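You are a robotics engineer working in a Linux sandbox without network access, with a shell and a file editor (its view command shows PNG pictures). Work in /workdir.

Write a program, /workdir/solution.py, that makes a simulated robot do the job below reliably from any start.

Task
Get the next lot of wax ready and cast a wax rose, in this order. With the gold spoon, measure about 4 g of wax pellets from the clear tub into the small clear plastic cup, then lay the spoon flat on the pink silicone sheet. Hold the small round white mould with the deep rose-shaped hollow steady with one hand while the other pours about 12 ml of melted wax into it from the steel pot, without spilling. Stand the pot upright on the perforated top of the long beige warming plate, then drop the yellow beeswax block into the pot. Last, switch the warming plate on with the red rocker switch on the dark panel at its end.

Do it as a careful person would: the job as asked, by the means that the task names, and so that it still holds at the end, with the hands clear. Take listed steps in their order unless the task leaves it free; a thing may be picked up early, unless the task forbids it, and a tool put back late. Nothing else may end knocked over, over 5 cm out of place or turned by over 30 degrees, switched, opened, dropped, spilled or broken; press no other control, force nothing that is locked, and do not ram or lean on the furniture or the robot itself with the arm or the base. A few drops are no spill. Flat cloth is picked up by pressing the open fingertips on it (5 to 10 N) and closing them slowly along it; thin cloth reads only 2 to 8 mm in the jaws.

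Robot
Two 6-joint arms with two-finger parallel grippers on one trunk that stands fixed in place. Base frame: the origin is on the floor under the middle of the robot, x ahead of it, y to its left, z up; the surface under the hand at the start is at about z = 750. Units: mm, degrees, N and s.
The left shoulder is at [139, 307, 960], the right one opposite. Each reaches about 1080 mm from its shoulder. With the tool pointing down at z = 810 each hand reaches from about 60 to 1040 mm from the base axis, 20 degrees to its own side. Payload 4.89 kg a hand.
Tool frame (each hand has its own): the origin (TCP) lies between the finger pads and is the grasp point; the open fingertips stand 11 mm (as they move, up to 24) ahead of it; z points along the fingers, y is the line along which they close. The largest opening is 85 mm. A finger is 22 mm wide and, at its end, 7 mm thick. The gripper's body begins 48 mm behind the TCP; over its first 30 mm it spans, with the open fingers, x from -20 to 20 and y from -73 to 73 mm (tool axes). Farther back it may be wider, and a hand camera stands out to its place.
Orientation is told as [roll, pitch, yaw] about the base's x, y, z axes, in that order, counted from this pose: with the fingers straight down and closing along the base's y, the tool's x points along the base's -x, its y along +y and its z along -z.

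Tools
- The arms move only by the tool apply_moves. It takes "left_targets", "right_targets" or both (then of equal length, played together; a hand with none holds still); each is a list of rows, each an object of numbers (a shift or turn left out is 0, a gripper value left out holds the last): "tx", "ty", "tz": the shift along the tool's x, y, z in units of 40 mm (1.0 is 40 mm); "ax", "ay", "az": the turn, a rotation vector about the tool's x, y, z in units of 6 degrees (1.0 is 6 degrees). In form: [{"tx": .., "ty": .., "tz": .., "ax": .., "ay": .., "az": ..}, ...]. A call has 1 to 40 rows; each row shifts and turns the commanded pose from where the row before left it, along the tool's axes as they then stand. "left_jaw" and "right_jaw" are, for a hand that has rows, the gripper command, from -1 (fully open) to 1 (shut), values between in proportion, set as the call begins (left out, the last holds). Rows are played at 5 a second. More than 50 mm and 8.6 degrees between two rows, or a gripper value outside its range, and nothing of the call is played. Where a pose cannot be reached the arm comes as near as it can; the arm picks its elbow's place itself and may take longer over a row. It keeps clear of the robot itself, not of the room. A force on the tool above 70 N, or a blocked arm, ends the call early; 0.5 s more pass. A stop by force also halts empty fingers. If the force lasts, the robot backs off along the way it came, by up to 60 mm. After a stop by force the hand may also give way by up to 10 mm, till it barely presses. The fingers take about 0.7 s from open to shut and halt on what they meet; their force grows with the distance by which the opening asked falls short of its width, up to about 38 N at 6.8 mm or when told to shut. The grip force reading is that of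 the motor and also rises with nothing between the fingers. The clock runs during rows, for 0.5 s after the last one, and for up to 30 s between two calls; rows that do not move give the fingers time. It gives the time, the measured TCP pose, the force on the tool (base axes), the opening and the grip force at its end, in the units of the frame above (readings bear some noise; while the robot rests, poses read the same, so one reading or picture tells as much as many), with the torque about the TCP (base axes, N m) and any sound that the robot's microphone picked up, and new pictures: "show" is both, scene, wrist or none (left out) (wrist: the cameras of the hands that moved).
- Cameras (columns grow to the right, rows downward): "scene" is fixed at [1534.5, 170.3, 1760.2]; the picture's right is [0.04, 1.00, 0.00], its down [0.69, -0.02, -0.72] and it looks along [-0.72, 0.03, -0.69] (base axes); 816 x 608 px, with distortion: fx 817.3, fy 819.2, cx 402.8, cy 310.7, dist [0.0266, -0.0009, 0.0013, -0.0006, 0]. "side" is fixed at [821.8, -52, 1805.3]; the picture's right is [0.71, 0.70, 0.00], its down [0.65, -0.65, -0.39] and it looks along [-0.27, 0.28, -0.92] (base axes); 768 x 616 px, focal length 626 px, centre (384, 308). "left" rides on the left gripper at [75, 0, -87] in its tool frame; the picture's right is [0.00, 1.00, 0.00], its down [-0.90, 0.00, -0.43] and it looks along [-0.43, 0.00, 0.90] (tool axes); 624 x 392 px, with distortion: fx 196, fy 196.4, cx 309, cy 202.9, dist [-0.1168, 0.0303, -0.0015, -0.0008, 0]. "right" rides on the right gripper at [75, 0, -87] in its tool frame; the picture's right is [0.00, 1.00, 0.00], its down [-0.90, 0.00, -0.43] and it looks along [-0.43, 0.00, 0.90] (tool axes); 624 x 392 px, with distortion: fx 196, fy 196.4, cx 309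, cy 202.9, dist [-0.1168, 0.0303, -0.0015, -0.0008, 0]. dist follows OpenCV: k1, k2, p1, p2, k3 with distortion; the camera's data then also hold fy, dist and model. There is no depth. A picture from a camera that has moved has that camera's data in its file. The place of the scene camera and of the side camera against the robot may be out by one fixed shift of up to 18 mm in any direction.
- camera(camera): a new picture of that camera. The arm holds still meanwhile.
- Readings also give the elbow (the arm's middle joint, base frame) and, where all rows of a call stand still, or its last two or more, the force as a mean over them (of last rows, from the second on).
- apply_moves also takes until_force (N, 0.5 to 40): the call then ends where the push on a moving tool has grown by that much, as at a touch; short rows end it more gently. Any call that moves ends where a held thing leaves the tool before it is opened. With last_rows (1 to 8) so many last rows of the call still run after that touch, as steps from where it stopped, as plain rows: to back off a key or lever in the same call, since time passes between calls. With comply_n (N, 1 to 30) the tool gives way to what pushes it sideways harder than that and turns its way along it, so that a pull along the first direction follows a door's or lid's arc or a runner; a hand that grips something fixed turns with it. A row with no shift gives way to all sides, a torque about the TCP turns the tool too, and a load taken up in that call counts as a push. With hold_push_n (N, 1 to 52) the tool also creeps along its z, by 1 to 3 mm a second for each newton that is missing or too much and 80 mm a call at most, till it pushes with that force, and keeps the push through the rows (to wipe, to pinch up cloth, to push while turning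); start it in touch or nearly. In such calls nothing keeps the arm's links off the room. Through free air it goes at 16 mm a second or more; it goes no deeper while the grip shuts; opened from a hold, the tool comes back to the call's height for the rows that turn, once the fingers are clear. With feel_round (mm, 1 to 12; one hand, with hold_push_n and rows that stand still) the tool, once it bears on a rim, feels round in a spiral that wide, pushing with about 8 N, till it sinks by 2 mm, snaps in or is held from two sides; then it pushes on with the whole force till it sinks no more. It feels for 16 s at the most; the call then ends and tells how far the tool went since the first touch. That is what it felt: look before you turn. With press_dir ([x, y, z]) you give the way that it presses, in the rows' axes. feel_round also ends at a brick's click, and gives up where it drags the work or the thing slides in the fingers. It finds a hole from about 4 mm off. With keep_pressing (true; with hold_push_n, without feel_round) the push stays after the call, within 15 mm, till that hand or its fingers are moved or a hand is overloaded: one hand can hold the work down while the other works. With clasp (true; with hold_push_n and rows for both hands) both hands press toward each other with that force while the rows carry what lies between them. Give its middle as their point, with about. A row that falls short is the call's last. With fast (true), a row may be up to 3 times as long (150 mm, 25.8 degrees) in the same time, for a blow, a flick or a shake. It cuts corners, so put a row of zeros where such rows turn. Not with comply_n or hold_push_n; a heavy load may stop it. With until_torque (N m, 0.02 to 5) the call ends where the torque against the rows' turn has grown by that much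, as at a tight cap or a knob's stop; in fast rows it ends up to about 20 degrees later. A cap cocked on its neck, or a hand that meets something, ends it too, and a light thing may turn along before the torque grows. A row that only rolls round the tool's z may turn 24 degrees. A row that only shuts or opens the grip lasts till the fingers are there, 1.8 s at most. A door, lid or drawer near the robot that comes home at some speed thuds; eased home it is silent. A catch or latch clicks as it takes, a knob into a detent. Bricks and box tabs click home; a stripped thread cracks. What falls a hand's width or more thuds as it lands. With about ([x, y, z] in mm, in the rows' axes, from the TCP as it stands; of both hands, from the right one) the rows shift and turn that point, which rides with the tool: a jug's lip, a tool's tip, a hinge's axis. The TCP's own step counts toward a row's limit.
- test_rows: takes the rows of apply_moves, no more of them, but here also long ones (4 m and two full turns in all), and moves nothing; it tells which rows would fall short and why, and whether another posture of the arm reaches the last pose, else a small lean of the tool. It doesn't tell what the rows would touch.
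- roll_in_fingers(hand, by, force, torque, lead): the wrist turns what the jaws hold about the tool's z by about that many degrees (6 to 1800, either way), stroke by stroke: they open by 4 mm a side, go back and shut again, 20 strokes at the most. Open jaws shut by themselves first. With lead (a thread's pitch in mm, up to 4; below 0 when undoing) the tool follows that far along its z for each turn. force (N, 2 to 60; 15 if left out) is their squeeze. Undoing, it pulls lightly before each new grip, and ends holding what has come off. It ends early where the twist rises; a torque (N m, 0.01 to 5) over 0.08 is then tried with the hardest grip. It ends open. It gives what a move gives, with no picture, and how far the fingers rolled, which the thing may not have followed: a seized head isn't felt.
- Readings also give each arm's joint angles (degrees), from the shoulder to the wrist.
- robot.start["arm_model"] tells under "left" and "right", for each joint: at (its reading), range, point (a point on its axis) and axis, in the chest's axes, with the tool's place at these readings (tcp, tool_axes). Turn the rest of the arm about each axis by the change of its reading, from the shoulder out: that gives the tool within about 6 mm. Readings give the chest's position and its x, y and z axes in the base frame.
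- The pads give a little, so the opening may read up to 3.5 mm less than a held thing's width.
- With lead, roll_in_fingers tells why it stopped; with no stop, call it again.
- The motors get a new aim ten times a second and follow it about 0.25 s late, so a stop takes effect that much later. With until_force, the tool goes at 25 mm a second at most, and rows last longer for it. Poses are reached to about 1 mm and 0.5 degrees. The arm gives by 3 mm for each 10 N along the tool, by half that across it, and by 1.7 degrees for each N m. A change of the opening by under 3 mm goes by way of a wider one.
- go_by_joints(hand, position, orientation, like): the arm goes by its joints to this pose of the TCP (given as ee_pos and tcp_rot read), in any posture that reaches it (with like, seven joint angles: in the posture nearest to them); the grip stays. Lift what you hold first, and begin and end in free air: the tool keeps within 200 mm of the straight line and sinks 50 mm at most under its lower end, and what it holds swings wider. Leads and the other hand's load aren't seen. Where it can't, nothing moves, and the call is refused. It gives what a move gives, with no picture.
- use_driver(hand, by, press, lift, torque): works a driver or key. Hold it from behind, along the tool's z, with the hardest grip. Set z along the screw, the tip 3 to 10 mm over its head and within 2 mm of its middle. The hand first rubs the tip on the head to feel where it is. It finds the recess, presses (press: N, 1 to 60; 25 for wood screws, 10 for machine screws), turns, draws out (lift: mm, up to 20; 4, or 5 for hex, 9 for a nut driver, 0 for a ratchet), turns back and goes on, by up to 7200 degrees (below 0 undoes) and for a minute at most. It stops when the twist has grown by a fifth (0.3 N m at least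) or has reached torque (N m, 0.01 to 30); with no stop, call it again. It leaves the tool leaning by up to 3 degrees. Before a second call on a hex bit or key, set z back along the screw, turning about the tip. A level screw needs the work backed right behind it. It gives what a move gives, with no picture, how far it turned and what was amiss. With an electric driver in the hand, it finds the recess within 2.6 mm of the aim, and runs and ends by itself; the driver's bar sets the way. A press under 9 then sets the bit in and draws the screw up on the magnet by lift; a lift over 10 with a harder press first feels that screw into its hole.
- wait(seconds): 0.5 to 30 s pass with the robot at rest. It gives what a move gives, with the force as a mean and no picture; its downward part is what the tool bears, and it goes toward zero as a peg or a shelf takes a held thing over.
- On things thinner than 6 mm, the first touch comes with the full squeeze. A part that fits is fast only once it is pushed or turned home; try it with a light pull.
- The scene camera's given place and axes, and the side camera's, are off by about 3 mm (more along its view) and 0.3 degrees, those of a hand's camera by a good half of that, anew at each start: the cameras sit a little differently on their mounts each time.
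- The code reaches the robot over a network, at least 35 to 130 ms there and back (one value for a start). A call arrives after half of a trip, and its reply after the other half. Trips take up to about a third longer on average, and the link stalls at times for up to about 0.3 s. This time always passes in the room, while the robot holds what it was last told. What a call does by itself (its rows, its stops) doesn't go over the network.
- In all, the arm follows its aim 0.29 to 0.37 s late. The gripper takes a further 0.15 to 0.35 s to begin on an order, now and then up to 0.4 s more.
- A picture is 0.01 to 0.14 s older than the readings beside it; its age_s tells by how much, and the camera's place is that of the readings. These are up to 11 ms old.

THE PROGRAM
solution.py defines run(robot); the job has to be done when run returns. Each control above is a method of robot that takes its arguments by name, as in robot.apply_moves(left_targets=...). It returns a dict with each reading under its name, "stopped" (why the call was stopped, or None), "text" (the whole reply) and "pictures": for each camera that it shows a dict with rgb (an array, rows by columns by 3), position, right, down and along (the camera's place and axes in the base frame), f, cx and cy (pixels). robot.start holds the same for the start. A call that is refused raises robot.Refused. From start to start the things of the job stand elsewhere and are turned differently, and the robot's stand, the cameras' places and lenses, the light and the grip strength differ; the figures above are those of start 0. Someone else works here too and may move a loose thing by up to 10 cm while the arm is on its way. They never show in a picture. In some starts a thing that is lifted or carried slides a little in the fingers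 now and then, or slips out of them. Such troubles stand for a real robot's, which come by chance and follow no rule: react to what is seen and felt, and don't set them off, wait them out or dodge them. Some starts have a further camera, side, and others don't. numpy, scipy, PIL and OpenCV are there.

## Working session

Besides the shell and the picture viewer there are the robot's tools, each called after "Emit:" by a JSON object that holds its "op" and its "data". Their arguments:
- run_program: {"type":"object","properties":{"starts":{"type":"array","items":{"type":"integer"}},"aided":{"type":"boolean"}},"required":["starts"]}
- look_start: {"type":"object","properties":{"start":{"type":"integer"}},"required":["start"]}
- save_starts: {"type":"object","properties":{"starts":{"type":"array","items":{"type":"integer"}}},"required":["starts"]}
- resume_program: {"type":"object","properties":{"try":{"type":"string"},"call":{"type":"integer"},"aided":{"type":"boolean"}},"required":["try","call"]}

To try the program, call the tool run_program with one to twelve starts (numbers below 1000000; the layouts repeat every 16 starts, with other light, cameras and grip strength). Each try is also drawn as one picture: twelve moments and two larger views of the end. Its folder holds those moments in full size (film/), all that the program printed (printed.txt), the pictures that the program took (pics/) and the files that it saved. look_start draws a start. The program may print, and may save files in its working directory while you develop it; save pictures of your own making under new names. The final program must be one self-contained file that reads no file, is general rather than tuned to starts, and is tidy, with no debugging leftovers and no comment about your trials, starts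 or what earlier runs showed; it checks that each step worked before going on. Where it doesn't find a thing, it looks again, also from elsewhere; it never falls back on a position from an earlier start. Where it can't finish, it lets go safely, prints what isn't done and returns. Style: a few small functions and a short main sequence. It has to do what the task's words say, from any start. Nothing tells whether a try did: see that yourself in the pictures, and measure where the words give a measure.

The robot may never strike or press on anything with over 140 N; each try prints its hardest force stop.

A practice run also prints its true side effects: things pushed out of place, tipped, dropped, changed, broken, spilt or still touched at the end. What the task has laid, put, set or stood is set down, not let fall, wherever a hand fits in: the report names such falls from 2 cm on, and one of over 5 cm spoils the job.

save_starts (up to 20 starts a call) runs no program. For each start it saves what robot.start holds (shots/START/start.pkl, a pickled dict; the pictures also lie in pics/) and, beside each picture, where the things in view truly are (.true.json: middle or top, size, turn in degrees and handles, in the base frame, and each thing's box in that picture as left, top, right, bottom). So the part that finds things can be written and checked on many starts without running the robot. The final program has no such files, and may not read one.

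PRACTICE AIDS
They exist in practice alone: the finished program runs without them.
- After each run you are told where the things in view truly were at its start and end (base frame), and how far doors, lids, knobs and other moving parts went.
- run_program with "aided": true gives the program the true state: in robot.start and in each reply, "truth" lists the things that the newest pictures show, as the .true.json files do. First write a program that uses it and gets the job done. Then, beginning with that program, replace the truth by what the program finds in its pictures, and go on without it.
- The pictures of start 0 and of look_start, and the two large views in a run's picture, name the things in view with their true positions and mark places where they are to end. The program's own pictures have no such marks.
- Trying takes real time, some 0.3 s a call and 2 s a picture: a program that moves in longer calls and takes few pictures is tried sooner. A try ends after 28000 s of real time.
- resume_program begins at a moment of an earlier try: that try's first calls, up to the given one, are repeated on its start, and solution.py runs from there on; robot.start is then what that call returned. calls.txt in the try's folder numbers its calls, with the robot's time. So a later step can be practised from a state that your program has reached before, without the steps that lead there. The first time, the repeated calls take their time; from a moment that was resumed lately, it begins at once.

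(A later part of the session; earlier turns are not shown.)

View /workdir/dev/endcheck.png

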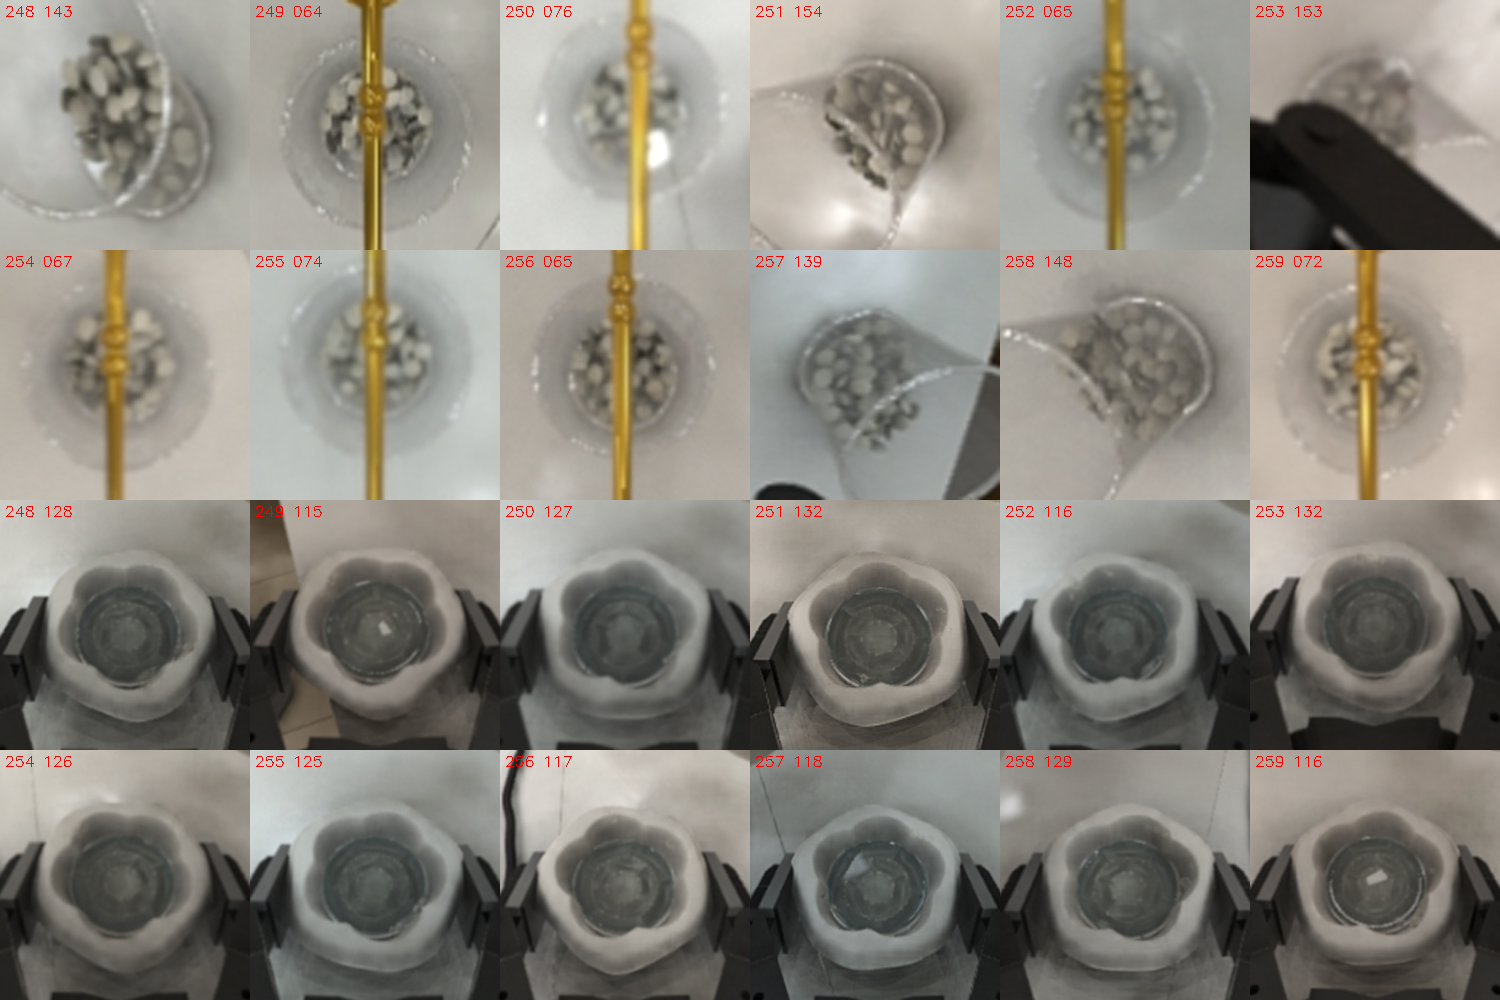

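Emit:
{"op": "run_program", "data": {"starts": [260,261,262,263,264,265,266,267,268,269,270,271]}}

```text
start 260: the program ran to its end; ended at 426 s after 115 calls; force stops 0; side effects: none; picture: runs/038_start260/film.png
truly, at the start (base frame, mm): gold wax spoon middle [386.0, 240.0, 752.0], turned -160.0 degrees; tub of wax pellets middle [502.0, 519.0, 785.0], turned -132.0 degrees; small weighing cup middle [633.0, 211.0, 773.0], turned 123.0 degrees; pink silicone mould sheet middle [849.0, 475.0, 754.0], turned -89.0 degrees; steel melting pot middle [561.0, -44.0, 788.0], turned -97.0 degrees; white rose mould middle [429.0, -312.0, 768.0], turned -104.0 degrees; warming plate top top [776.0, 248.0, 859.0], turned -90.0 degrees; yellow beeswax block middle [363.0, 147.0, 758.0], turned 56.0 degrees; red warming plate switch middle [837.0, 412.0, 781.0], turned to -10.0 degrees (shut -10.0, open 10.0)
truly, at the end (base frame, mm): gold wax spoon middle [849.0, 477.0, 761.0], turned 1.0 degrees; tub of wax pellets middle [498.0, 521.0, 785.0], turned -133.0 degrees; small weighing cup middle [633.0, 211.0, 773.0], turned 123.0 degrees; pink silicone mould sheet middle [850.0, 476.0, 754.0], turned -89.0 degrees; steel melting pot middle [732.0, 238.0, 897.0], turned -165.0 degrees; white rose mould middle [430.0, -312.0, 768.0], turned -104.0 degrees; warming plate top top [776.0, 248.0, 859.0], turned -90.0 degrees; yellow beeswax block middle [772.0, 247.0, 871.0], turned 60.0 degrees; red warming plate switch middle [837.0, 412.0, 781.0], turned to 10.0 degrees (shut -10.0, open 10.0); warming plate minus key middle [727.0, 407.0, 781.0], slid to -0.0 (shut 0.0, open 2.0); warming plate plus key middle [752.0, 408.0, 781.0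], slid to -0.0 (shut 0.0, open 2.0); warming plate plug middle [774.0, -558.0, 807.0], turned -90.0 degrees; dial middle [800.0, -390.0, 798.0], turned to 0.0 degrees (shut 0.0, open 355.0); warming plate cord middle [699.0, -240.0, 757.0]; warming plate middle [788.0, 263.0, 804.0], turned -88.0 degrees; kitchen timer middle [800.0, -390.0, 767.0], turned -90.0 degrees
truly, parts that move: red warming plate switch turns from -10 (shut) to 10 (open) degrees: -10 at the start, -10 to 10 on the way, 10 at the end; fan button slides from 0 (shut) to 2 (open) mm: -0 at the start, -0 to -0 on the way, -0 at the end; dial turns from 0 (shut) to 355 (open) degrees: 0 at the start, 0 to 0 on the way, 0 at the end; ring clamp screw turns from 0 (shut) to 360 (open) degrees: 0 at the start, 0 to 0 on the way, 0 at the end; microscope carriage slides from 0 (shut) to 85 (open) mm: 0.1 at the start, 0.1 to 0.1 on the way, 0.1 at the end; sprung tweezer leaf turns from 0 (shut) to 6 (open) degrees: -0 at the start, -0 to -0 on the way, -0 at the end; warming plate minus key slides from 0 (shut) to 2 (open) mm: -0 at the start, -0 to -0 on the way, -0 at the end; warming plate plus key slides from 0 (shut) to 2 (open) mm: -0 at the start, -0 to -0 on the way, -0 at the end
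3.8 g of pellets are in the cup
11.6 ml of wax are in the mould

start 261: the program ran to its end; ended at 395 s after 119 calls; force stops 0; side effects: none; picture: runs/038_start261/film.png
truly, at the start (base frame, mm): gold wax spoon middle [548.0, 517.0, 753.0], turned 42.0 degrees; tub of wax pellets middle [557.0, 308.0, 785.0], turned -74.0 degrees; small weighing cup middle [508.0, 184.0, 773.0], turned -155.0 degrees; pink silicone mould sheet middle [850.0, 475.0, 754.0], turned -89.0 degrees; steel melting pot middle [500.0, -90.0, 788.0], turned -90.0 degrees; white rose mould middle [364.0, -251.0, 768.0], turned -128.0 degrees; warming plate top top [777.0, 247.0, 859.0], turned -90.0 degrees; yellow beeswax block middle [366.0, 108.0, 758.0], turned -130.0 degrees; warming plate cord middle [699.0, -240.0, 757.0]; fan button middle [804.0, 41.0, 779.0], slid to -0.0 (shut 0.0, open 2.0); blue hand fan middle [825.0, 47.0, 768.0], turned -74.0 degrees
truly, at the end (base frame, mm): gold wax spoon middle [849.0, 475.0, 761.0], turned 1.0 degrees; tub of wax pellets middle [560.0, 310.0, 785.0], turned -78.0 degrees; small weighing cup middle [508.0, 184.0, 773.0], turned -155.0 degrees; pink silicone mould sheet middle [850.0, 475.0, 754.0], turned -89.0 degrees; steel melting pot middle [781.0, 207.0, 897.0], turned -77.0 degrees; white rose mould middle [363.0, -251.0, 768.0], turned -128.0 degrees; warming plate top top [777.0, 247.0, 859.0], turned -90.0 degrees; yellow beeswax block middle [769.0, 245.0, 871.0], turned -138.0 degrees; red warming plate switch middle [837.0, 412.0, 781.0], turned to 10.0 degrees (shut -10.0, open 10.0); warming plate minus key middle [727.0, 407.0, 781.0], slid to -0.0 (shut 0.0, open 2.0); warming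 plate plus key middle [752.0, 408.0, 781.0], slid to -0.0 (shut 0.0, open 2.0); warming plate plug middle [773.0, -558.0, 807.0], turned -90.0 degrees; dial middle [800.0, -390.0, 798.0], turned to 0.0 degrees (shut 0.0, open 355.0); warming plate cord middle [699.0, -240.0, 757.0]; warming plate middle [788.0, 263.0, 804.0], turned -88.0 degrees; kitchen timer middle [800.0, -390.0, 767.0], turned -90.0 degrees
truly, parts that move: fan button slides from 0 (shut) to 2 (open) mm: -0 at the start, -0 to -0 on the way, -0 at the end; dial turns from 0 (shut) to 355 (open) degrees: 0 at the start, 0 to 0 on the way, 0 at the end; ring clamp screw turns from 0 (shut) to 360 (open) degrees: 0 at the start, 0 to 0 on the way, 0 at the end; microscope carriage slides from 0 (shut) to 85 (open) mm: 0.1 at the start, 0.1 to 0.1 on the way, 0.1 at the end; sprung tweezer leaf turns from 0 (shut) to 6 (open) degrees: -0 at the start, -0 to -0 on the way, -0 at the end; red warming plate switch turns from -10 (shut) to 10 (open) degrees: -10 at the start, -10 to 10 on the way, 10 at the end; warming plate minus key slides from 0 (shut) to 2 (open) mm: -0 at the start, -0 to -0 on the way, -0 at the end; warming plate plus key slides from 0 (shut) to 2 (open) mm: -0 at the start, -0 to -0 on the way, -0 at the end
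4.4 g of pellets are in the cup
11.6 ml of wax are in the mould

start 262: the program ran to its end; ended at 471 s after 130 calls; force stops 0; side effects: none; picture: runs/038_start262/film.png
truly, at the start (base frame, mm): gold wax spoon middle [349.0, 208.0, 753.0], turned 91.0 degrees; tub of wax pellets middle [533.0, 591.0, 785.0], turned -13.0 degrees; small weighing cup middle [623.0, 143.0, 773.0], turned -114.0 degrees; pink silicone mould sheet middle [850.0, 525.0, 754.0], turned -89.0 degrees; steel melting pot middle [505.0, -38.0, 788.0], turned -180.0 degrees; white rose mould middle [614.0, -264.0, 768.0], turned -58.0 degrees; warming plate top top [777.0, 297.0, 859.0], turned -90.0 degrees; yellow beeswax block middle [509.0, 221.0, 758.0], turned -104.0 degrees; warming plate cord middle [699.0, -190.0, 757.0]; fan button middle [804.0, 91.0, 779.0], slid to -0.0 (shut 0.0, open 2.0); blue hand fan middle [825.0, 97.0, 768.0], turned -74.0 degrees; warming plate middle [788.0, 313.0, 804.0], turned -88.0 degrees; fan rotor middle [873.0, 111.0, 768.0], turned to 0.0 degrees (shut 0.0, open 360.0)
truly, at the end (base frame, mm): gold wax spoon middle [848.0, 525.0, 761.0], turned 1.0 degrees; tub of wax pellets middle [532.0, 587.0, 785.0], turned -10.0 degrees; small weighing cup middle [623.0, 143.0, 773.0], turned -114.0 degrees; pink silicone mould sheet middle [850.0, 525.0, 754.0], turned -89.0 degrees; steel melting pot middle [758.0, 260.0, 897.0], turned -120.0 degrees; white rose mould middle [614.0, -264.0, 768.0], turned -58.0 degrees; warming plate top top [777.0, 297.0, 859.0], turned -90.0 degrees; yellow beeswax block middle [777.0, 295.0, 871.0], turned -103.0 degrees; red warming plate switch middle [837.0, 462.0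, 781.0], turned to 10.0 degrees (shut -10.0, open 10.0); warming plate minus key middle [727.0, 457.0, 781.0], slid to -0.0 (shut 0.0, open 2.0); warming plate plug middle [773.0, -508.0, 807.0], turned -90.0 degrees; warming plate plus key middle [752.0, 458.0, 781.0], slid to -0.0 (shut 0.0, open 2.0); warming plate middle [788.0, 313.0, 804.0], turned -88.0 degrees; dial middle [800.0, -340.0, 798.0], turned to 0.0 degrees (shut 0.0, open 355.0)
truly, parts that move: fan button slides from 0 (shut) to 2 (open) mm: -0 at the start, -0 to -0 on the way, -0 at the end; fan rotor turns from 0 (shut) to 360 (open) degrees: 0 at the start, 0 to 0 on the way, 0 at the end; dial turns from 0 (shut) to 355 (open) degrees: 0 at the start, 0 to 0 on the way, 0 at the end; ring clamp screw turns from 0 (shut) to 360 (open) degrees: 0 at the start, 0 to 0 on the way, 0 at the end; microscope carriage slides from 0 (shut) to 85 (open) mm: 0.1 at the start, 0.1 to 0.1 on the way, 0.1 at the end; sprung tweezer leaf turns from 0 (shut) to 6 (open) degrees: -0 at the start, -0 to -0 on the way, -0 at the end; red warming plate switch turns from -10 (shut) to 10 (open) degrees: -10 at the start, -10 to 10 on the way, 10 at the end; hot plate knob turns from 0 (shut) to 240 (open) degrees: 0 at the start, 0 to 0 on the way, 0 at the end
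4.1 g of pellets are in the cup
11.3 ml of wax are in the mould

start 263: the program ran to its end; ended at 424 s after 116 calls; force stops 0; side effects: none; picture: runs/038_start263/film.png
truly, at the start (base frame, mm): gold wax spoon middle [498.0, 470.0, 753.0], turned 167.0 degrees; tub of wax pellets middle [587.0, 590.0, 785.0], turned -156.0 degrees; small weighing cup middle [616.0, 173.0, 773.0], turned 26.0 degrees; pink silicone mould sheet middle [850.0, 525.0, 754.0], turned -89.0 degrees; steel melting pot middle [459.0, 41.0, 788.0], turned 178.0 degrees; white rose mould middle [418.0, -266.0, 768.0], turned 138.0 degrees; warming plate top top [777.0, 297.0, 859.0], turned -90.0 degrees; yellow beeswax block middle [354.0, 169.0, 758.0], turned 75.0 degrees; red warming plate switch middle [837.0, 462.0, 781.0], turned to -10.0 degrees (shut -10.0, open 10.0)
truly, at the end (base frame, mm): gold wax spoon middle [849.0, 525.0, 761.0], turned 0.0 degrees; tub of wax pellets middle [586.0, 589.0, 785.0], turned -156.0 degrees; small weighing cup middle [616.0, 173.0, 773.0], turned 26.0 degrees; pink silicone mould sheet middle [850.0, 525.0, 754.0], turned -89.0 degrees; steel melting pot middle [743.0, 273.0, 897.0], turned -149.0 degrees; white rose mould middle [418.0, -266.0, 768.0], turned 138.0 degrees; warming plate top top [777.0, 297.0, 859.0], turned -90.0 degrees; yellow beeswax block middle [777.0, 293.0, 871.0], turned 75.0 degrees; red warming plate switch middle [837.0, 462.0, 781.0], turned to 10.0 degrees (shut -10.0, open 10.0); warming plate minus key middle [727.0, 457.0, 781.0], slid to -0.0 (shut 0.0, open 2.0); warming plate plug middle [773.0, -508.0, 807.0], turned -90.0 degrees; warming plate plus key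 middle [752.0, 458.0, 781.0], slid to -0.0 (shut 0.0, open 2.0); warming plate middle [788.0, 313.0, 804.0], turned -88.0 degrees; dial middle [800.0, -340.0, 798.0], turned to 0.0 degrees (shut 0.0, open 355.0)
truly, parts that move: red warming plate switch turns from -10 (shut) to 10 (open) degrees: -10 at the start, -10 to 10 on the way, 10 at the end; fan button slides from 0 (shut) to 2 (open) mm: -0 at the start, -0 to -0 on the way, -0 at the end; dial turns from 0 (shut) to 355 (open) degrees: 0 at the start, 0 to 0 on the way, 0 at the end; ring clamp screw turns from 0 (shut) to 360 (open) degrees: 0 at the start, 0 to 0 on the way, 0 at the end; microscope carriage slides from 0 (shut) to 85 (open) mm: 0.1 at the start, 0.1 to 0.1 on the way, 0.1 at the end; sprung tweezer leaf turns from 0 (shut) to 6 (open) degrees: -0 at the start, -0 to -0 on the way, -0 at the end; fan rotor turns from 0 (shut) to 360 (open) degrees: 0 at the start, 0 to 0 on the way, 0 at the end; hot plate knob turns from 0 (shut) to 240 (open) degrees: 0 at the start, 0 to 0 on the way, 0 at the end
4.2 g of pellets are in the cup
12.0 ml of wax are in the mould

start 264: the program ran to its end; ended at 441 s after 131 calls; force stops 0; side effects: none; picture: runs/038_start264/film.png
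truly, at the start (base frame, mm): gold wax spoon middle [456.0, 447.0, 753.0], turned 164.0 degrees; tub of wax pellets middle [668.0, 461.0, 785.0], turned -10.0 degrees; small weighing cup middle [500.0, 334.0, 773.0], turned -112.0 degrees; pink silicone mould sheet middle [899.0, 475.0, 754.0], turned -89.0 degrees; steel melting pot middle [550.0, -90.0, 788.0], turned -90.0 degrees; white rose mould middle [582.0, -318.0, 768.0], turned 9.0 degrees; warming plate top top [826.0, 248.0, 859.0], turned -90.0 degrees; yellow beeswax block middle [602.0, 217.0, 758.0], turned -84.0 degrees; red warming plate switch middle [887.0, 412.0, 781.0], turned to -10.0 degrees (shut -10.0, open 10.0)
truly, at the end (base frame, mm): gold wax spoon middle [901.0, 476.0, 761.0], turned 165.0 degrees; tub of wax pellets middle [668.0, 462.0, 785.0], turned -9.0 degrees; small weighing cup middle [500.0, 334.0, 773.0], turned -111.0 degrees; pink silicone mould sheet middle [900.0, 476.0, 754.0], turned -89.0 degrees; steel melting pot middle [810.0, 210.0, 897.0], turned -119.0 degrees; white rose mould middle [582.0, -319.0, 768.0], turned 9.0 degrees; warming plate top top [826.0, 248.0, 859.0], turned -90.0 degrees; yellow beeswax block middle [828.0, 242.0, 871.0], turned -89.0 degrees; red warming plate switch middle [887.0, 412.0, 781.0], turned to 10.0 degrees (shut -10.0, open 10.0); warming plate minus key middle [777.0, 407.0, 781.0], slid to -0.0 (shut 0.0, open 2.0); warming plate plus key middle [802.0, 408.0, 781.0], slid to -0.0 (shut 0.0, open 2.0)
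truly, parts that move: red warming plate switch turns from -10 (shut) to 10 (open) degrees: -10 at the start, -10 to 10 on the way, 10 at the end; dial turns from 0 (shut) to 355 (open) degrees: 0 at the start, 0 to 0 on the way, 0 at the end; warming plate minus key slides from 0 (shut) to 2 (open) mm: -0 at the start, -0 to -0 on the way, -0 at the end; warming plate plus key slides from 0 (shut) to 2 (open) mm: -0 at the start, -0 to -0 on the way, -0 at the end; ring clamp screw turns from 0 (shut) to 360 (open) degrees: 0 at the start, 0 to 0 on the way, 0 at the end; microscope carriage slides from 0 (shut) to 85 (open) mm: 0.1 at the start, 0.1 to 0.1 on the way, 0.1 at the end; hot plate knob turns from 0 (shut) to 240 (open) degrees: 0 at the start, 0 to 0 on the way, 0 at the end; fan button slides from 0 (shut) to 2 (open) mm: -0 at the start, -0 to -0 on the way, -0 at the end
3.7 g of pellets are in the cup
11.6 ml of wax are in the mould

start 265: the program ran to its end; ended at 440 s after 127 calls; force stops 0; side effects: none; picture: runs/038_start265/film.png
truly, at the start (base frame, mm): gold wax spoon middle [657.0, 249.0, 753.0], turned -50.0 degrees; tub of wax pellets middle [634.0, 517.0, 785.0], turned -137.0 degrees; small weighing cup middle [652.0, 121.0, 773.0], turned -27.0 degrees; pink silicone mould sheet middle [900.0, 475.0, 754.0], turned -89.0 degrees; steel melting pot middle [601.0, -236.0, 788.0], turned 111.0 degrees; white rose mould middle [407.0, -284.0, 768.0], turned -177.0 degrees; warming plate top top [827.0, 247.0, 859.0], turned -90.0 degrees; yellow beeswax block middle [438.0, 245.0, 758.0], turned -101.0 degrees; red warming plate switch middle [887.0, 412.0, 781.0], turned to -10.0 degrees (shut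 -10.0, open 10.0); warming plate cord middle [749.0, -240.0, 757.0]; fan button middle [854.0, 41.0, 779.0], slid to -0.0 (shut 0.0, open 2.0)
truly, at the end (base frame, mm): gold wax spoon middle [900.0, 476.0, 761.0], turned 166.0 degrees; tub of wax pellets middle [634.0, 517.0, 785.0], turned -137.0 degrees; small weighing cup middle [652.0, 121.0, 773.0], turned -27.0 degrees; pink silicone mould sheet middle [900.0, 475.0, 754.0], turned -89.0 degrees; steel melting pot middle [786.0, 232.0, 897.0], turned -164.0 degrees; white rose mould middle [407.0, -283.0, 768.0], turned -177.0 degrees; warming plate top top [827.0, 247.0, 859.0], turned -90.0 degrees; yellow beeswax block middle [823.0, 242.0, 871.0], turned -106.0 degrees; red warming plate switch middle [887.0, 412.0, 781.0], turned to 10.0 degrees (shut -10.0, open 10.0); warming plate minus key middle [777.0, 407.0, 781.0], slid to -0.0 (shut 0.0, open 2.0); warming plate plus key middle [802.0, 408.0, 781.0], slid to -0.0 (shut 0.0, open 2.0)
truly, parts that move: red warming plate switch turns from -10 (shut) to 10 (open) degrees: -10 at the start, -10 to 10 on the way, 10 at the end; fan button slides from 0 (shut) to 2 (open) mm: -0 at the start, -0 to -0 on the way, -0 at the end; dial turns from 0 (shut) to 355 (open) degrees: 0 at the start, 0 to 0 on the way, 0 at the end; ring clamp screw turns from 0 (shut) to 360 (open) degrees: 0 at the start, 0 to 0 on the way, 0 at the end; microscope carriage slides from 0 (shut) to 85 (open) mm: 0.1 at the start, 0.1 to 0.1 on the way, 0.1 at the end; sprung tweezer leaf turns from 0 (shut) to 6 (open) degrees: -0 at the start, -0 to -0 on the way, -0 at the end; fan rotor turns from 0 (shut) to 360 (open) degrees: 0 at the start, 0 to 0 on the way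, 0 at the end; hot plate knob turns from 0 (shut) to 240 (open) degrees: 0 at the start, 0 to 0 on the way, 0 at the end
3.8 g of pellets are in the cup
11.6 ml of wax are in the mould

start 266: the program ran to its end; ended at 436 s after 130 calls; force stops 0; side effects: none; picture: runs/038_start266/film.png
truly, at the start (base frame, mm): gold wax spoon middle [490.0, 263.0, 753.0], turned 144.0 degrees; tub of wax pellets middle [467.0, 514.0, 785.0], turned 170.0 degrees; small weighing cup middle [598.0, 424.0, 773.0], turned 154.0 degrees; pink silicone mould sheet middle [800.0, 475.0, 754.0], turned -89.0 degrees; steel melting pot middle [519.0, 25.0, 788.0], turned 94.0 degrees; white rose mould middle [434.0, -336.0, 768.0], turned -44.0 degrees; warming plate top top [727.0, 247.0, 859.0], turned -90.0 degrees; yellow beeswax block middle [326.0, -108.0, 758.0], turned 62.0 degrees; warming plate middle [738.0, 263.0, 804.0], turned -88.0 degrees; white wax petal middle [691.0, 621.0, 771.0], turned -73.0 degrees; white petal veiner middle [691.0, 621.0, 760.0], turned -73.0 degrees; orange modelling tool middle [767.0, 588.0, 760.0], turned -132.0 degrees; hot plate knob middle [735.0, 688.0, 773.0], turned to 0.0 degrees (shut 0.0, open 240.0); grey spray head middle [940.0, 661.0, 857.0], turned 29.0 degrees; white wax offcut middle [814.0, 650.0, 753.0], turned -66.0 degrees; white wax offcut middle [812.0, 664.0, 754.0], turned -68.0 degrees
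truly, at the end (base frame, mm): gold wax spoon middle [798.0, 474.0, 761.0], turned 0.0 degrees; tub of wax pellets middle [468.0, 517.0, 785.0], turned 170.0 degrees; small weighing cup middle [598.0, 424.0, 773.0], turned 154.0 degrees; pink silicone mould sheet middle [800.0, 475.0, 754.0], turned -89.0 degrees; steel melting pot middle [734.0, 202.0, 897.0], turned -98.0 degrees; white rose mould middle [438.0, -338.0, 768.0], turned -40.0 degrees; warming plate top top [727.0, 247.0, 859.0], turned -90.0 degrees; yellow beeswax block middle [742.0, 242.0, 871.0], turned 72.0 degrees; red warming plate switch middle [787.0, 412.0, 781.0], turned to 10.0 degrees (shut -10.0, open 10.0); warming plate minus key middle [677.0, 407.0, 781.0], slid to -0.0 (shut 0.0, open 2.0); warming plate plus key middle [702.0, 408.0, 781.0], slid to -0.0 (shut 0.0, open 2.0); warming plate plug middle [723.0, -558.0, 807.0], turned -90.0 degrees; dial middle [750.0, -390.0, 798.0], turned to 0.0 degrees (shut 0.0, open 355.0); warming plate cord middle [649.0, -240.0, 757.0]; warming plate middle [738.0, 263.0, 804.0], turned -88.0 degrees; kitchen timer middle [750.0, -390.0, 767.0], turned -90.0 degrees
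truly, parts that move: hot plate knob turns from 0 (shut) to 240 (open) degrees: 0 at the start, 0 to 0 on the way, 0 at the end; fan button slides from 0 (shut) to 2 (open) mm: -0 at the start, -0 to -0 on the way, -0 at the end; dial turns from 0 (shut) to 355 (open) degrees: 0 at the start, 0 to 0 on the way, 0 at the end; ring clamp screw turns from 0 (shut) to 360 (open) degrees: 0 at the start, 0 to 0 on the way, 0 at the end; microscope carriage slides from 0 (shut) to 85 (open) mm: 0.1 at the start, 0.1 to 0.1 on the way, 0.1 at the end; sprung tweezer leaf turns from 0 (shut) to 6 (open) degrees: -0 at the start, -0 to -0 on the way, -0 at the end; right focus knob turns from 0 (shut) to 720 (open) degrees: 1 at the start, 1 to 1 on the way, 1 at the end; red warming plate switch turns from -10 (shut) to 10 (open) degrees: -10 at the start, -10 to 10 on the way, 10 at the end
4.1 g of pellets are in the cup
12.3 ml of wax are in the mould

start 267: the program ran to its end; ended at 420 s after 121 calls; force stops 0; side effects: none; picture: runs/038_start267/film.png
truly, at the start (base frame, mm): gold wax spoon middle [498.0, 595.0, 753.0], turned 143.0 degrees; tub of wax pellets middle [580.0, 327.0, 785.0], turned 172.0 degrees; small weighing cup middle [577.0, 156.0, 773.0], turned 168.0 degrees; pink silicone mould sheet middle [850.0, 525.0, 754.0], turned -89.0 degrees; steel melting pot middle [449.0, -9.0, 788.0], turned 163.0 degrees; white rose mould middle [458.0, -205.0, 768.0], turned -73.0 degrees; warming plate top top [777.0, 297.0, 859.0], turned -90.0 degrees; yellow beeswax block middle [496.0, 215.0, 758.0], turned 56.0 degrees; red warming plate switch middle [837.0, 462.0, 781.0], turned to -10.0 degrees (shut -10.0,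 open 10.0); warming plate minus key middle [727.0, 457.0, 781.0], slid to -0.0 (shut 0.0, open 2.0); warming plate plus key middle [752.0, 458.0, 781.0], slid to -0.0 (shut 0.0, open 2.0)
truly, at the end (base frame, mm): gold wax spoon middle [850.0, 526.0, 761.0], turned 1.0 degrees; tub of wax pellets middle [580.0, 328.0, 785.0], turned 172.0 degrees; small weighing cup middle [577.0, 156.0, 773.0], turned 168.0 degrees; pink silicone mould sheet middle [850.0, 525.0, 754.0], turned -89.0 degrees; steel melting pot middle [757.0, 259.0, 897.0], turned -118.0 degrees; white rose mould middle [459.0, -205.0, 768.0], turned -74.0 degrees; warming plate top top [777.0, 297.0, 859.0], turned -90.0 degrees; yellow beeswax block middle [775.0, 292.0, 871.0], turned 62.0 degrees; red warming plate switch middle [837.0, 462.0, 781.0], turned to 10.0 degrees (shut -10.0, open 10.0); warming plate minus key middle [727.0, 457.0, 781.0], slid to -0.0 (shut 0.0, open 2.0); warming plate plug middle [773.0, -508.0, 807.0], turned -90.0 degrees; warming plate plus key middle [752.0, 458.0, 781.0], slid to -0.0 (shut 0.0, open 2.0); warming plate middle [788.0, 313.0, 804.0], turned -88.0 degrees; dial middle [800.0, -340.0, 798.0], turned to 0.0 degrees (shut 0.0, open 355.0)
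truly, parts that move: red warming plate switch turns from -10 (shut) to 10 (open) degrees: -10 at the start, -10 to 10 on the way, 10 at the end; warming plate minus key slides from 0 (shut) to 2 (open) mm: -0 at the start, -0 to -0 on the way, -0 at the end; warming plate plus key slides from 0 (shut) to 2 (open) mm: -0 at the start, -0 to -0 on the way, -0 at the end; fan button slides from 0 (shut) to 2 (open) mm: -0 at the start, -0 to -0 on the way, -0 at the end; dial turns from 0 (shut) to 355 (open) degrees: 0 at the start, 0 to 0 on the way, 0 at the end; ring clamp screw turns from 0 (shut) to 360 (open) degrees: 0 at the start, 0 to 0 on the way, 0 at the end; microscope carriage slides from 0 (shut) to 85 (open) mm: 0.1 at the start, 0.1 to 0.1 on the way, 0.1 at the end; sprung tweezer leaf turns from 0 (shut) to 6 (open) degrees: -0 at the start, -0 to -0 on the way, -0 at the end
3.9 g of pellets are in the cup
12.0 ml of wax are in the mould

start 268: the program ran to its end; ended at 414 s after 122 calls; force stops 0; side effects: none; picture: runs/038_start268/film.png
truly, at the start (base frame, mm): gold wax spoon middle [444.0, 347.0, 753.0], turned -67.0 degrees; tub of wax pellets middle [524.0, 500.0, 785.0], turned 176.0 degrees; small weighing cup middle [607.0, 274.0, 773.0], turned 130.0 degrees; pink silicone mould sheet middle [850.0, 475.0, 754.0], turned -89.0 degrees; steel melting pot middle [495.0, -47.0, 788.0], turned -21.0 degrees; white rose mould middle [474.0, -329.0, 768.0], turned -98.0 degrees; warming plate top top [777.0, 247.0, 859.0], turned -90.0 degrees; yellow beeswax block middle [356.0, 132.0, 758.0], turned 26.0 degrees; white wax petal middle [741.0, 621.0, 771.0], turned -73.0 degrees; white petal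 veiner middle [741.0, 621.0, 760.0], turned -73.0 degrees; orange modelling tool middle [817.0, 588.0, 760.0], turned -132.0 degrees; hot plate knob middle [785.0, 688.0, 773.0], turned to 0.0 degrees (shut 0.0, open 240.0); warming plate middle [788.0, 263.0, 804.0], turned -88.0 degrees
truly, at the end (base frame, mm): gold wax spoon middle [849.0, 476.0, 761.0], turned 2.0 degrees; tub of wax pellets middle [524.0, 500.0, 785.0], turned 176.0 degrees; small weighing cup middle [607.0, 274.0, 773.0], turned 130.0 degrees; pink silicone mould sheet middle [850.0, 475.0, 754.0], turned -89.0 degrees; steel melting pot middle [772.0, 208.0, 897.0], turned -109.0 degrees; white rose mould middle [475.0, -330.0, 768.0], turned -98.0 degrees; warming plate top top [777.0, 247.0, 859.0], turned -90.0 degrees; yellow beeswax block middle [785.0, 246.0, 871.0], turned 26.0 degrees; red warming plate switch middle [837.0, 412.0, 781.0], turned to 10.0 degrees (shut -10.0, open 10.0); warming plate minus key middle [727.0, 407.0, 781.0], slid to -0.0 (shut 0.0, open 2.0); warming plate plus key middle [752.0, 408.0, 781.0], slid to -0.0 (shut 0.0, open 2.0); warming plate plug middle [773.0, -558.0, 807.0], turned -90.0 degrees; dial middle [800.0, -390.0, 798.0], turned to 0.0 degrees (shut 0.0, open 355.0); warming plate cord middle [699.0, -240.0, 757.0]; warming plate middle [788.0, 263.0, 804.0], turned -88.0 degrees; kitchen timer middle [800.0, -390.0, 767.0], turned -90.0 degrees
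truly, parts that move: hot plate knob turns from 0 (shut) to 240 (open) degrees: 0 at the start, 0 to 0 on the way, 0 at the end; fan button slides from 0 (shut) to 2 (open) mm: -0 at the start, -0 to -0 on the way, -0 at the end; dial turns from 0 (shut) to 355 (open) degrees: 0 at the start, 0 to 0 on the way, 0 at the end; microscope carriage slides from 0 (shut) to 85 (open) mm: 0.1 at the start, 0.1 to 0.1 on the way, 0.1 at the end; sprung tweezer leaf turns from 0 (shut) to 6 (open) degrees: -0 at the start, -0 to -0 on the way, -0 at the end; red warming plate switch turns from -10 (shut) to 10 (open) degrees: -10 at the start, -10 to 10 on the way, 10 at the end; warming plate minus key slides from 0 (shut) to 2 (open) mm: -0 at the start, -0 to -0 on the way, -0 at the end; warming plate plus key slides from 0 (shut) to 2 (open) mm: -0 at the start, -0 to -0 on the way, -0 at the end
4.0 g of pellets are in the cup
12.0 ml of wax are in the mould

start 269: the program ran to its end; ended at 396 s after 115 calls; force stops 0; side effects: none; picture: runs/038_start269/film.png
truly, at the start (base frame, mm): gold wax spoon middle [447.0, 321.0, 753.0], turned 54.0 degrees; tub of wax pellets middle [525.0, 483.0, 785.0], turned -178.0 degrees; small weighing cup middle [576.0, 141.0, 773.0], turned 76.0 degrees; pink silicone mould sheet middle [850.0, 475.0, 754.0], turned -89.0 degrees; steel melting pot middle [505.0, -79.0, 788.0], turned -19.0 degrees; white rose mould middle [514.0, -343.0, 768.0], turned -66.0 degrees; warming plate top top [777.0, 247.0, 859.0], turned -90.0 degrees; yellow beeswax block middle [459.0, 193.0, 758.0], turned 98.0 degrees; red warming plate switch middle [837.0, 412.0, 781.0], turned to -10.0 degrees (shut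 -10.0, open 10.0); fan button middle [804.0, 41.0, 779.0], slid to -0.0 (shut 0.0, open 2.0); warming plate cord middle [699.0, -240.0, 757.0]; blue hand fan middle [825.0, 47.0, 768.0], turned -74.0 degrees; fan rotor middle [873.0, 61.0, 768.0], turned to 0.0 degrees (shut 0.0, open 360.0); warming plate middle [788.0, 263.0, 804.0], turned -88.0 degrees
truly, at the end (base frame, mm): gold wax spoon middle [849.0, 477.0, 761.0], turned 2.0 degrees; tub of wax pellets middle [526.0, 481.0, 785.0], turned -176.0 degrees; small weighing cup middle [576.0, 141.0, 773.0], turned 76.0 degrees; pink silicone mould sheet middle [850.0, 475.0, 754.0], turned -89.0 degrees; steel melting pot middle [772.0, 207.0, 897.0], turned -112.0 degrees; white rose mould middle [514.0, -343.0, 768.0], turned -66.0 degrees; warming plate top top [777.0, 247.0, 859.0], turned -90.0 degrees; yellow beeswax block middle [787.0, 244.0, 871.0], turned 99.0 degrees; red warming plate switch middle [837.0, 412.0, 781.0], turned to 10.0 degrees (shut -10.0, open 10.0); warming plate minus key middle [727.0, 407.0, 781.0], slid to -0.0 (shut 0.0, open 2.0); warming plate plus key middle [752.0, 408.0, 781.0], slid to -0.0 (shut 0.0, open 2.0); warming plate plug middle [773.0, -558.0, 807.0], turned -90.0 degrees; dial middle [800.0, -390.0, 798.0], turned to 0.0 degrees (shut 0.0, open 355.0); warming plate cord middle [699.0, -240.0, 757.0]; warming plate middle [788.0, 263.0, 804.0], turned -88.0 degrees; kitchen timer middle [800.0, -390.0, 767.0], turned -90.0 degrees
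truly, parts that move: red warming plate switch turns from -10 (shut) to 10 (open) degrees: -10 at the start, -10 to 10 on the way, 10 at the end; fan button slides from 0 (shut) to 2 (open) mm: -0 at the start, -0 to -0 on the way, -0 at the end; fan rotor turns from 0 (shut) to 360 (open) degrees: 0 at the start, 0 to 0 on the way, 0 at the end; dial turns from 0 (shut) to 355 (open) degrees: 0 at the start, 0 to 0 on the way, 0 at the end; ring clamp screw turns from 0 (shut) to 360 (open) degrees: 0 at the start, 0 to 0 on the way, 0 at the end; microscope carriage slides from 0 (shut) to 85 (open) mm: 0.1 at the start, 0.1 to 0.1 on the way, 0.1 at the end; sprung tweezer leaf turns from 0 (shut) to 6 (open) degrees: -0 at the start, -0 to -0 on the way, -0 at the end; warming plate minus key slides from 0 (shut) to 2 (open) mm: -0 at the start, -0 to -0 on the way, -0 at the end
3.8 g of pellets are in the cup
11.3 ml of wax are in the mould

start 270: the program ran to its end; ended at 421 s after 122 calls; force stops 0; side effects: none; picture: runs/038_start270/film.png
truly, at the start (base frame, mm): gold wax spoon middle [447.0, 224.0, 753.0], turned 164.0 degrees; tub of wax pellets middle [473.0, 437.0, 785.0], turned -160.0 degrees; small weighing cup middle [652.0, 90.0, 773.0], turned -159.0 degrees; pink silicone mould sheet middle [899.0, 475.0, 754.0], turned -89.0 degrees; steel melting pot middle [479.0, -221.0, 788.0], turned -80.0 degrees; white rose mould middle [673.0, -76.0, 768.0], turned 9.0 degrees; warming plate top top [826.0, 248.0, 859.0], turned -90.0 degrees; yellow beeswax block middle [451.0, 90.0, 758.0], turned 68.0 degrees; warming plate middle [838.0, 263.0, 804.0], turned -88.0 degrees; white wax petal middle [791.0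, 621.0, 771.0], turned -73.0 degrees; white petal veiner middle [791.0, 621.0, 760.0], turned -73.0 degrees; orange modelling tool middle [867.0, 589.0, 760.0], turned -132.0 degrees; hot plate knob middle [835.0, 688.0, 773.0], turned to 0.0 degrees (shut 0.0, open 240.0)
truly, at the end (base frame, mm): gold wax spoon middle [901.0, 477.0, 761.0], turned 165.0 degrees; tub of wax pellets middle [472.0, 440.0, 785.0], turned -160.0 degrees; small weighing cup middle [652.0, 90.0, 773.0], turned -159.0 degrees; pink silicone mould sheet middle [899.0, 475.0, 754.0], turned -89.0 degrees; steel melting pot middle [800.0, 216.0, 897.0], turned -135.0 degrees; white rose mould middle [676.0, -77.0, 768.0], turned 11.0 degrees; warming plate top top [826.0, 248.0, 859.0], turned -90.0 degrees; yellow beeswax block middle [829.0, 248.0, 871.0], turned 61.0 degrees; red warming plate switch middle [887.0, 412.0, 781.0], turned to 10.0 degrees (shut -10.0, open 10.0); warming plate minus key middle [777.0, 407.0, 781.0], slid to -0.0 (shut 0.0, open 2.0); warming plate plus key middle [802.0, 408.0, 781.0], slid to -0.0 (shut 0.0, open 2.0)
truly, parts that move: hot plate knob turns from 0 (shut) to 240 (open) degrees: 0 at the start, 0 to 0 on the way, 0 at the end; dial turns from 0 (shut) to 355 (open) degrees: 0 at the start, 0 to 0 on the way, 0 at the end; ring clamp screw turns from 0 (shut) to 360 (open) degrees: 0 at the start, 0 to 0 on the way, 0 at the end; microscope carriage slides from 0 (shut) to 85 (open) mm: 0.1 at the start, 0.1 to 0.1 on the way, 0.1 at the end; sprung tweezer leaf turns from 0 (shut) to 6 (open) degrees: -0 at the start, -0 to -0 on the way, -0 at the end; fan button slides from 0 (shut) to 2 (open) mm: -0 at the start, -0 to -0 on the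 way, -0 at the end; fan rotor turns from 0 (shut) to 360 (open) degrees: 0 at the start, 0 to 0 on the way, 0 at the end; red warming plate switch turns from -10 (shut) to 10 (open) degrees: -10 at the start, -10 to 10 on the way, 10 at the end
4.3 g of pellets are in the cup
12.0 ml of wax are in the mould

start 271: the program ran to its end; ended at 390 s after 126 calls; force stops 0; side effects: none; picture: runs/038_start271/film.png
truly, at the start (base frame, mm): gold wax spoon middle [574.0, 418.0, 753.0], turned -15.0 degrees; tub of wax pellets middle [564.0, 263.0, 785.0], turned 32.0 degrees; small weighing cup middle [565.0, 129.0, 773.0], turned 153.0 degrees; pink silicone mould sheet middle [849.0, 475.0, 754.0], turned -89.0 degrees; steel melting pot middle [450.0, -79.0, 788.0], turned -36.0 degrees; white rose mould middle [521.0, -325.0, 768.0], turned 20.0 degrees; warming plate top top [776.0, 248.0, 859.0], turned -90.0 degrees; yellow beeswax block middle [349.0, 138.0, 758.0], turned 41.0 degrees; warming plate middle [788.0, 263.0, 804.0], turned -88.0 degrees; white wax petal middle [741.0, 621.0, 771.0], turned -73.0 degrees; white petal veiner middle [741.0, 621.0, 760.0], turned -73.0 degrees; orange modelling tool middle [817.0, 589.0, 760.0], turned -132.0 degrees
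truly, at the end (base frame, mm): gold wax spoon middle [848.0, 475.0, 761.0], turned 0.0 degrees; tub of wax pellets middle [564.0, 261.0, 785.0], turned 35.0 degrees; small weighing cup middle [565.0, 129.0, 773.0], turned 153.0 degrees; pink silicone mould sheet middle [850.0, 476.0, 754.0], turned -89.0 degrees; steel melting pot middle [776.0, 204.0, 897.0], turned -110.0 degrees; white rose mould middle [523.0, -327.0, 768.0], turned 22.0 degrees; warming plate top top [776.0, 248.0, 859.0], turned -90.0 degrees; yellow beeswax block middle [793.0, 242.0, 871.0], turned 44.0 degrees; red warming plate switch middle [837.0, 412.0, 781.0], turned to 10.0 degrees (shut -10.0, open 10.0); warming plate minus key middle [727.0, 407.0, 781.0], slid to -0.0 (shut 0.0, open 2.0); warming plate plus key middle [752.0, 408.0, 781.0], slid to -0.0 (shut 0.0, open 2.0); warming plate plug middle [774.0, -558.0, 807.0], turned -90.0 degrees; dial middle [800.0, -390.0, 798.0], turned to 0.0 degrees (shut 0.0, open 355.0); warming plate cord middle [699.0, -240.0, 757.0]; warming plate middle [788.0, 263.0, 804.0], turned -88.0 degrees; kitchen timer middle [800.0, -390.0, 767.0], turned -90.0 degrees
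truly, parts that move: fan button slides from 0 (shut) to 2 (open) mm: -0 at the start, -0 to -0 on the way, -0 at the end; dial turns from 0 (shut) to 355 (open) degrees: 0 at the start, 0 to 0 on the way, 0 at the end; ring clamp screw turns from 0 (shut) to 360 (open) degrees: 0 at the start, 0 to 0 on the way, 0 at the end; microscope carriage slides from 0 (shut) to 85 (open) mm: 0.1 at the start, 0.1 to 0.1 on the way, 0.1 at the end; sprung tweezer leaf turns from 0 (shut) to 6 (open) degrees: -0 at the start, -0 to -0 on the way, -0 at the end; hot plate knob turns from 0 (shut) to 240 (open) degrees: 0 at the start, 0 to 0 on the way, 0 at the end; fan rotor turns from 0 (shut) to 360 (open) degrees: 0 at the start, 0 to 0 on the way, 0 at the end; red warming plate switch turns from -10 (shut) to 10 (open) degrees: -10 at the start, -10 to 10 on the way, 10 at the end
4.2 g of pellets are in the cup
11.6 ml of wax are in the mould
```

```bash
cd /workdir; python - <<'EOF'
s=open('dev/endcheck.py').read()
a=s.index('P={'); b=s.index('tiles=')
s=s[:a]+'''P={260:((633,211),(430,-312)),261:((508,184),(363,-251)),262:((623,143),(614,-264)),263:((616,173),(418,-266)),264:((500,334),(582,-319)),265:((652,121),(407,-283)),
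266:((598,424),(438,-338)),267:((577,156),(459,-205)),268:((607,274),(475,-330)),269:((576,141),(514,-343)),270:((652,90),(676,-77)),271:((565,129),(523,-327))}
'''+s[b:].replace('037_','038_').replace('endcheck.png','endcheck2.png')
exec(s)
import glob
T=[cv2.resize(cv2.imread(sorted(glob.glob(f'runs/038_start{k}/film/*.png'))[-1]),(480,358)) for k in range(260,272)]
cv2.imwrite('dev/ends2.png',np.vstack([np.hstack(T[i:i+4]) for i in (0,4,8)]))
EOF
cmp solution.py dev/solution_037.py && cmp solution.py runs/038_start271/solution.py && echo same; grep -n "#" solution.py | cut -c1-170; grep -n -E "open\(|imwrite|pickle|import " solution.py
python - <<'EOF'
import ast,re
src=open('/workdir/solution.py').read(); t=ast.parse(src)
names=[n.name for n in ast.walk(t) if isinstance(n,(ast.FunctionDef,ast.ClassDef))]+[x.id for n in t.body if isinstance(n,ast.Assign) for g in n.targets for x in ast.walk(g) if isinstance(x,ast.Name)]
print('unused:',[n for n in names if len(re.findall(r'\b'+n+r'\b',src))<2])
EOF
```

```text
same
30:# ---------------------------------------------------------------- geometry
94:# ---------------------------------------------------------------- reach and clearance
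95:# Arms, hands and loads are covered by balls (x, y, z, radius).
229:# ---------------------------------------------------------------- the hands
231:# The pot's two handle wires are taken so deep that the fingertips curl round under them; that tips it a little into its seat.
234:# For each thing that is carried: the tool's pose in the thing's frame, its balls, and the longest row in mm.
354:# ---------------------------------------------------------------- pictures
448:# ---------------------------------------------------------------- finding things
449:# A thing is a few flat shapes, each at its own height and each standing out from its margin in some quality.
450:# A shape gives the distance to its edge, negative inside.
501:# name: (the least score, how far it extends, its headings, [(shape, height over its frame, quality, margin)])
607:# ---------------------------------------------------------------- measuring
609:PELLET = 0.04  # grams
675:# ---------------------------------------------------------------- looking, taking and setting down
838:# ---------------------------------------------------------------- the pellets
941:# ---------------------------------------------------------------- the casting
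953:HOLD_LEANS = {62: 1, 50: 0.1}  # the holding hand's lean, and its worth: the flatter hand has the better view of the wax
1074:# ---------------------------------------------------------------- the warming plate
1132:# ---------------------------------------------------------------- the job
5:import itertools
6:from contextlib import suppress
8:import cv2
9:import numpy as np
10:from numpy.linalg import inv, norm
11:from scipy.spatial.transform import Rotation
unused: ['run']
```

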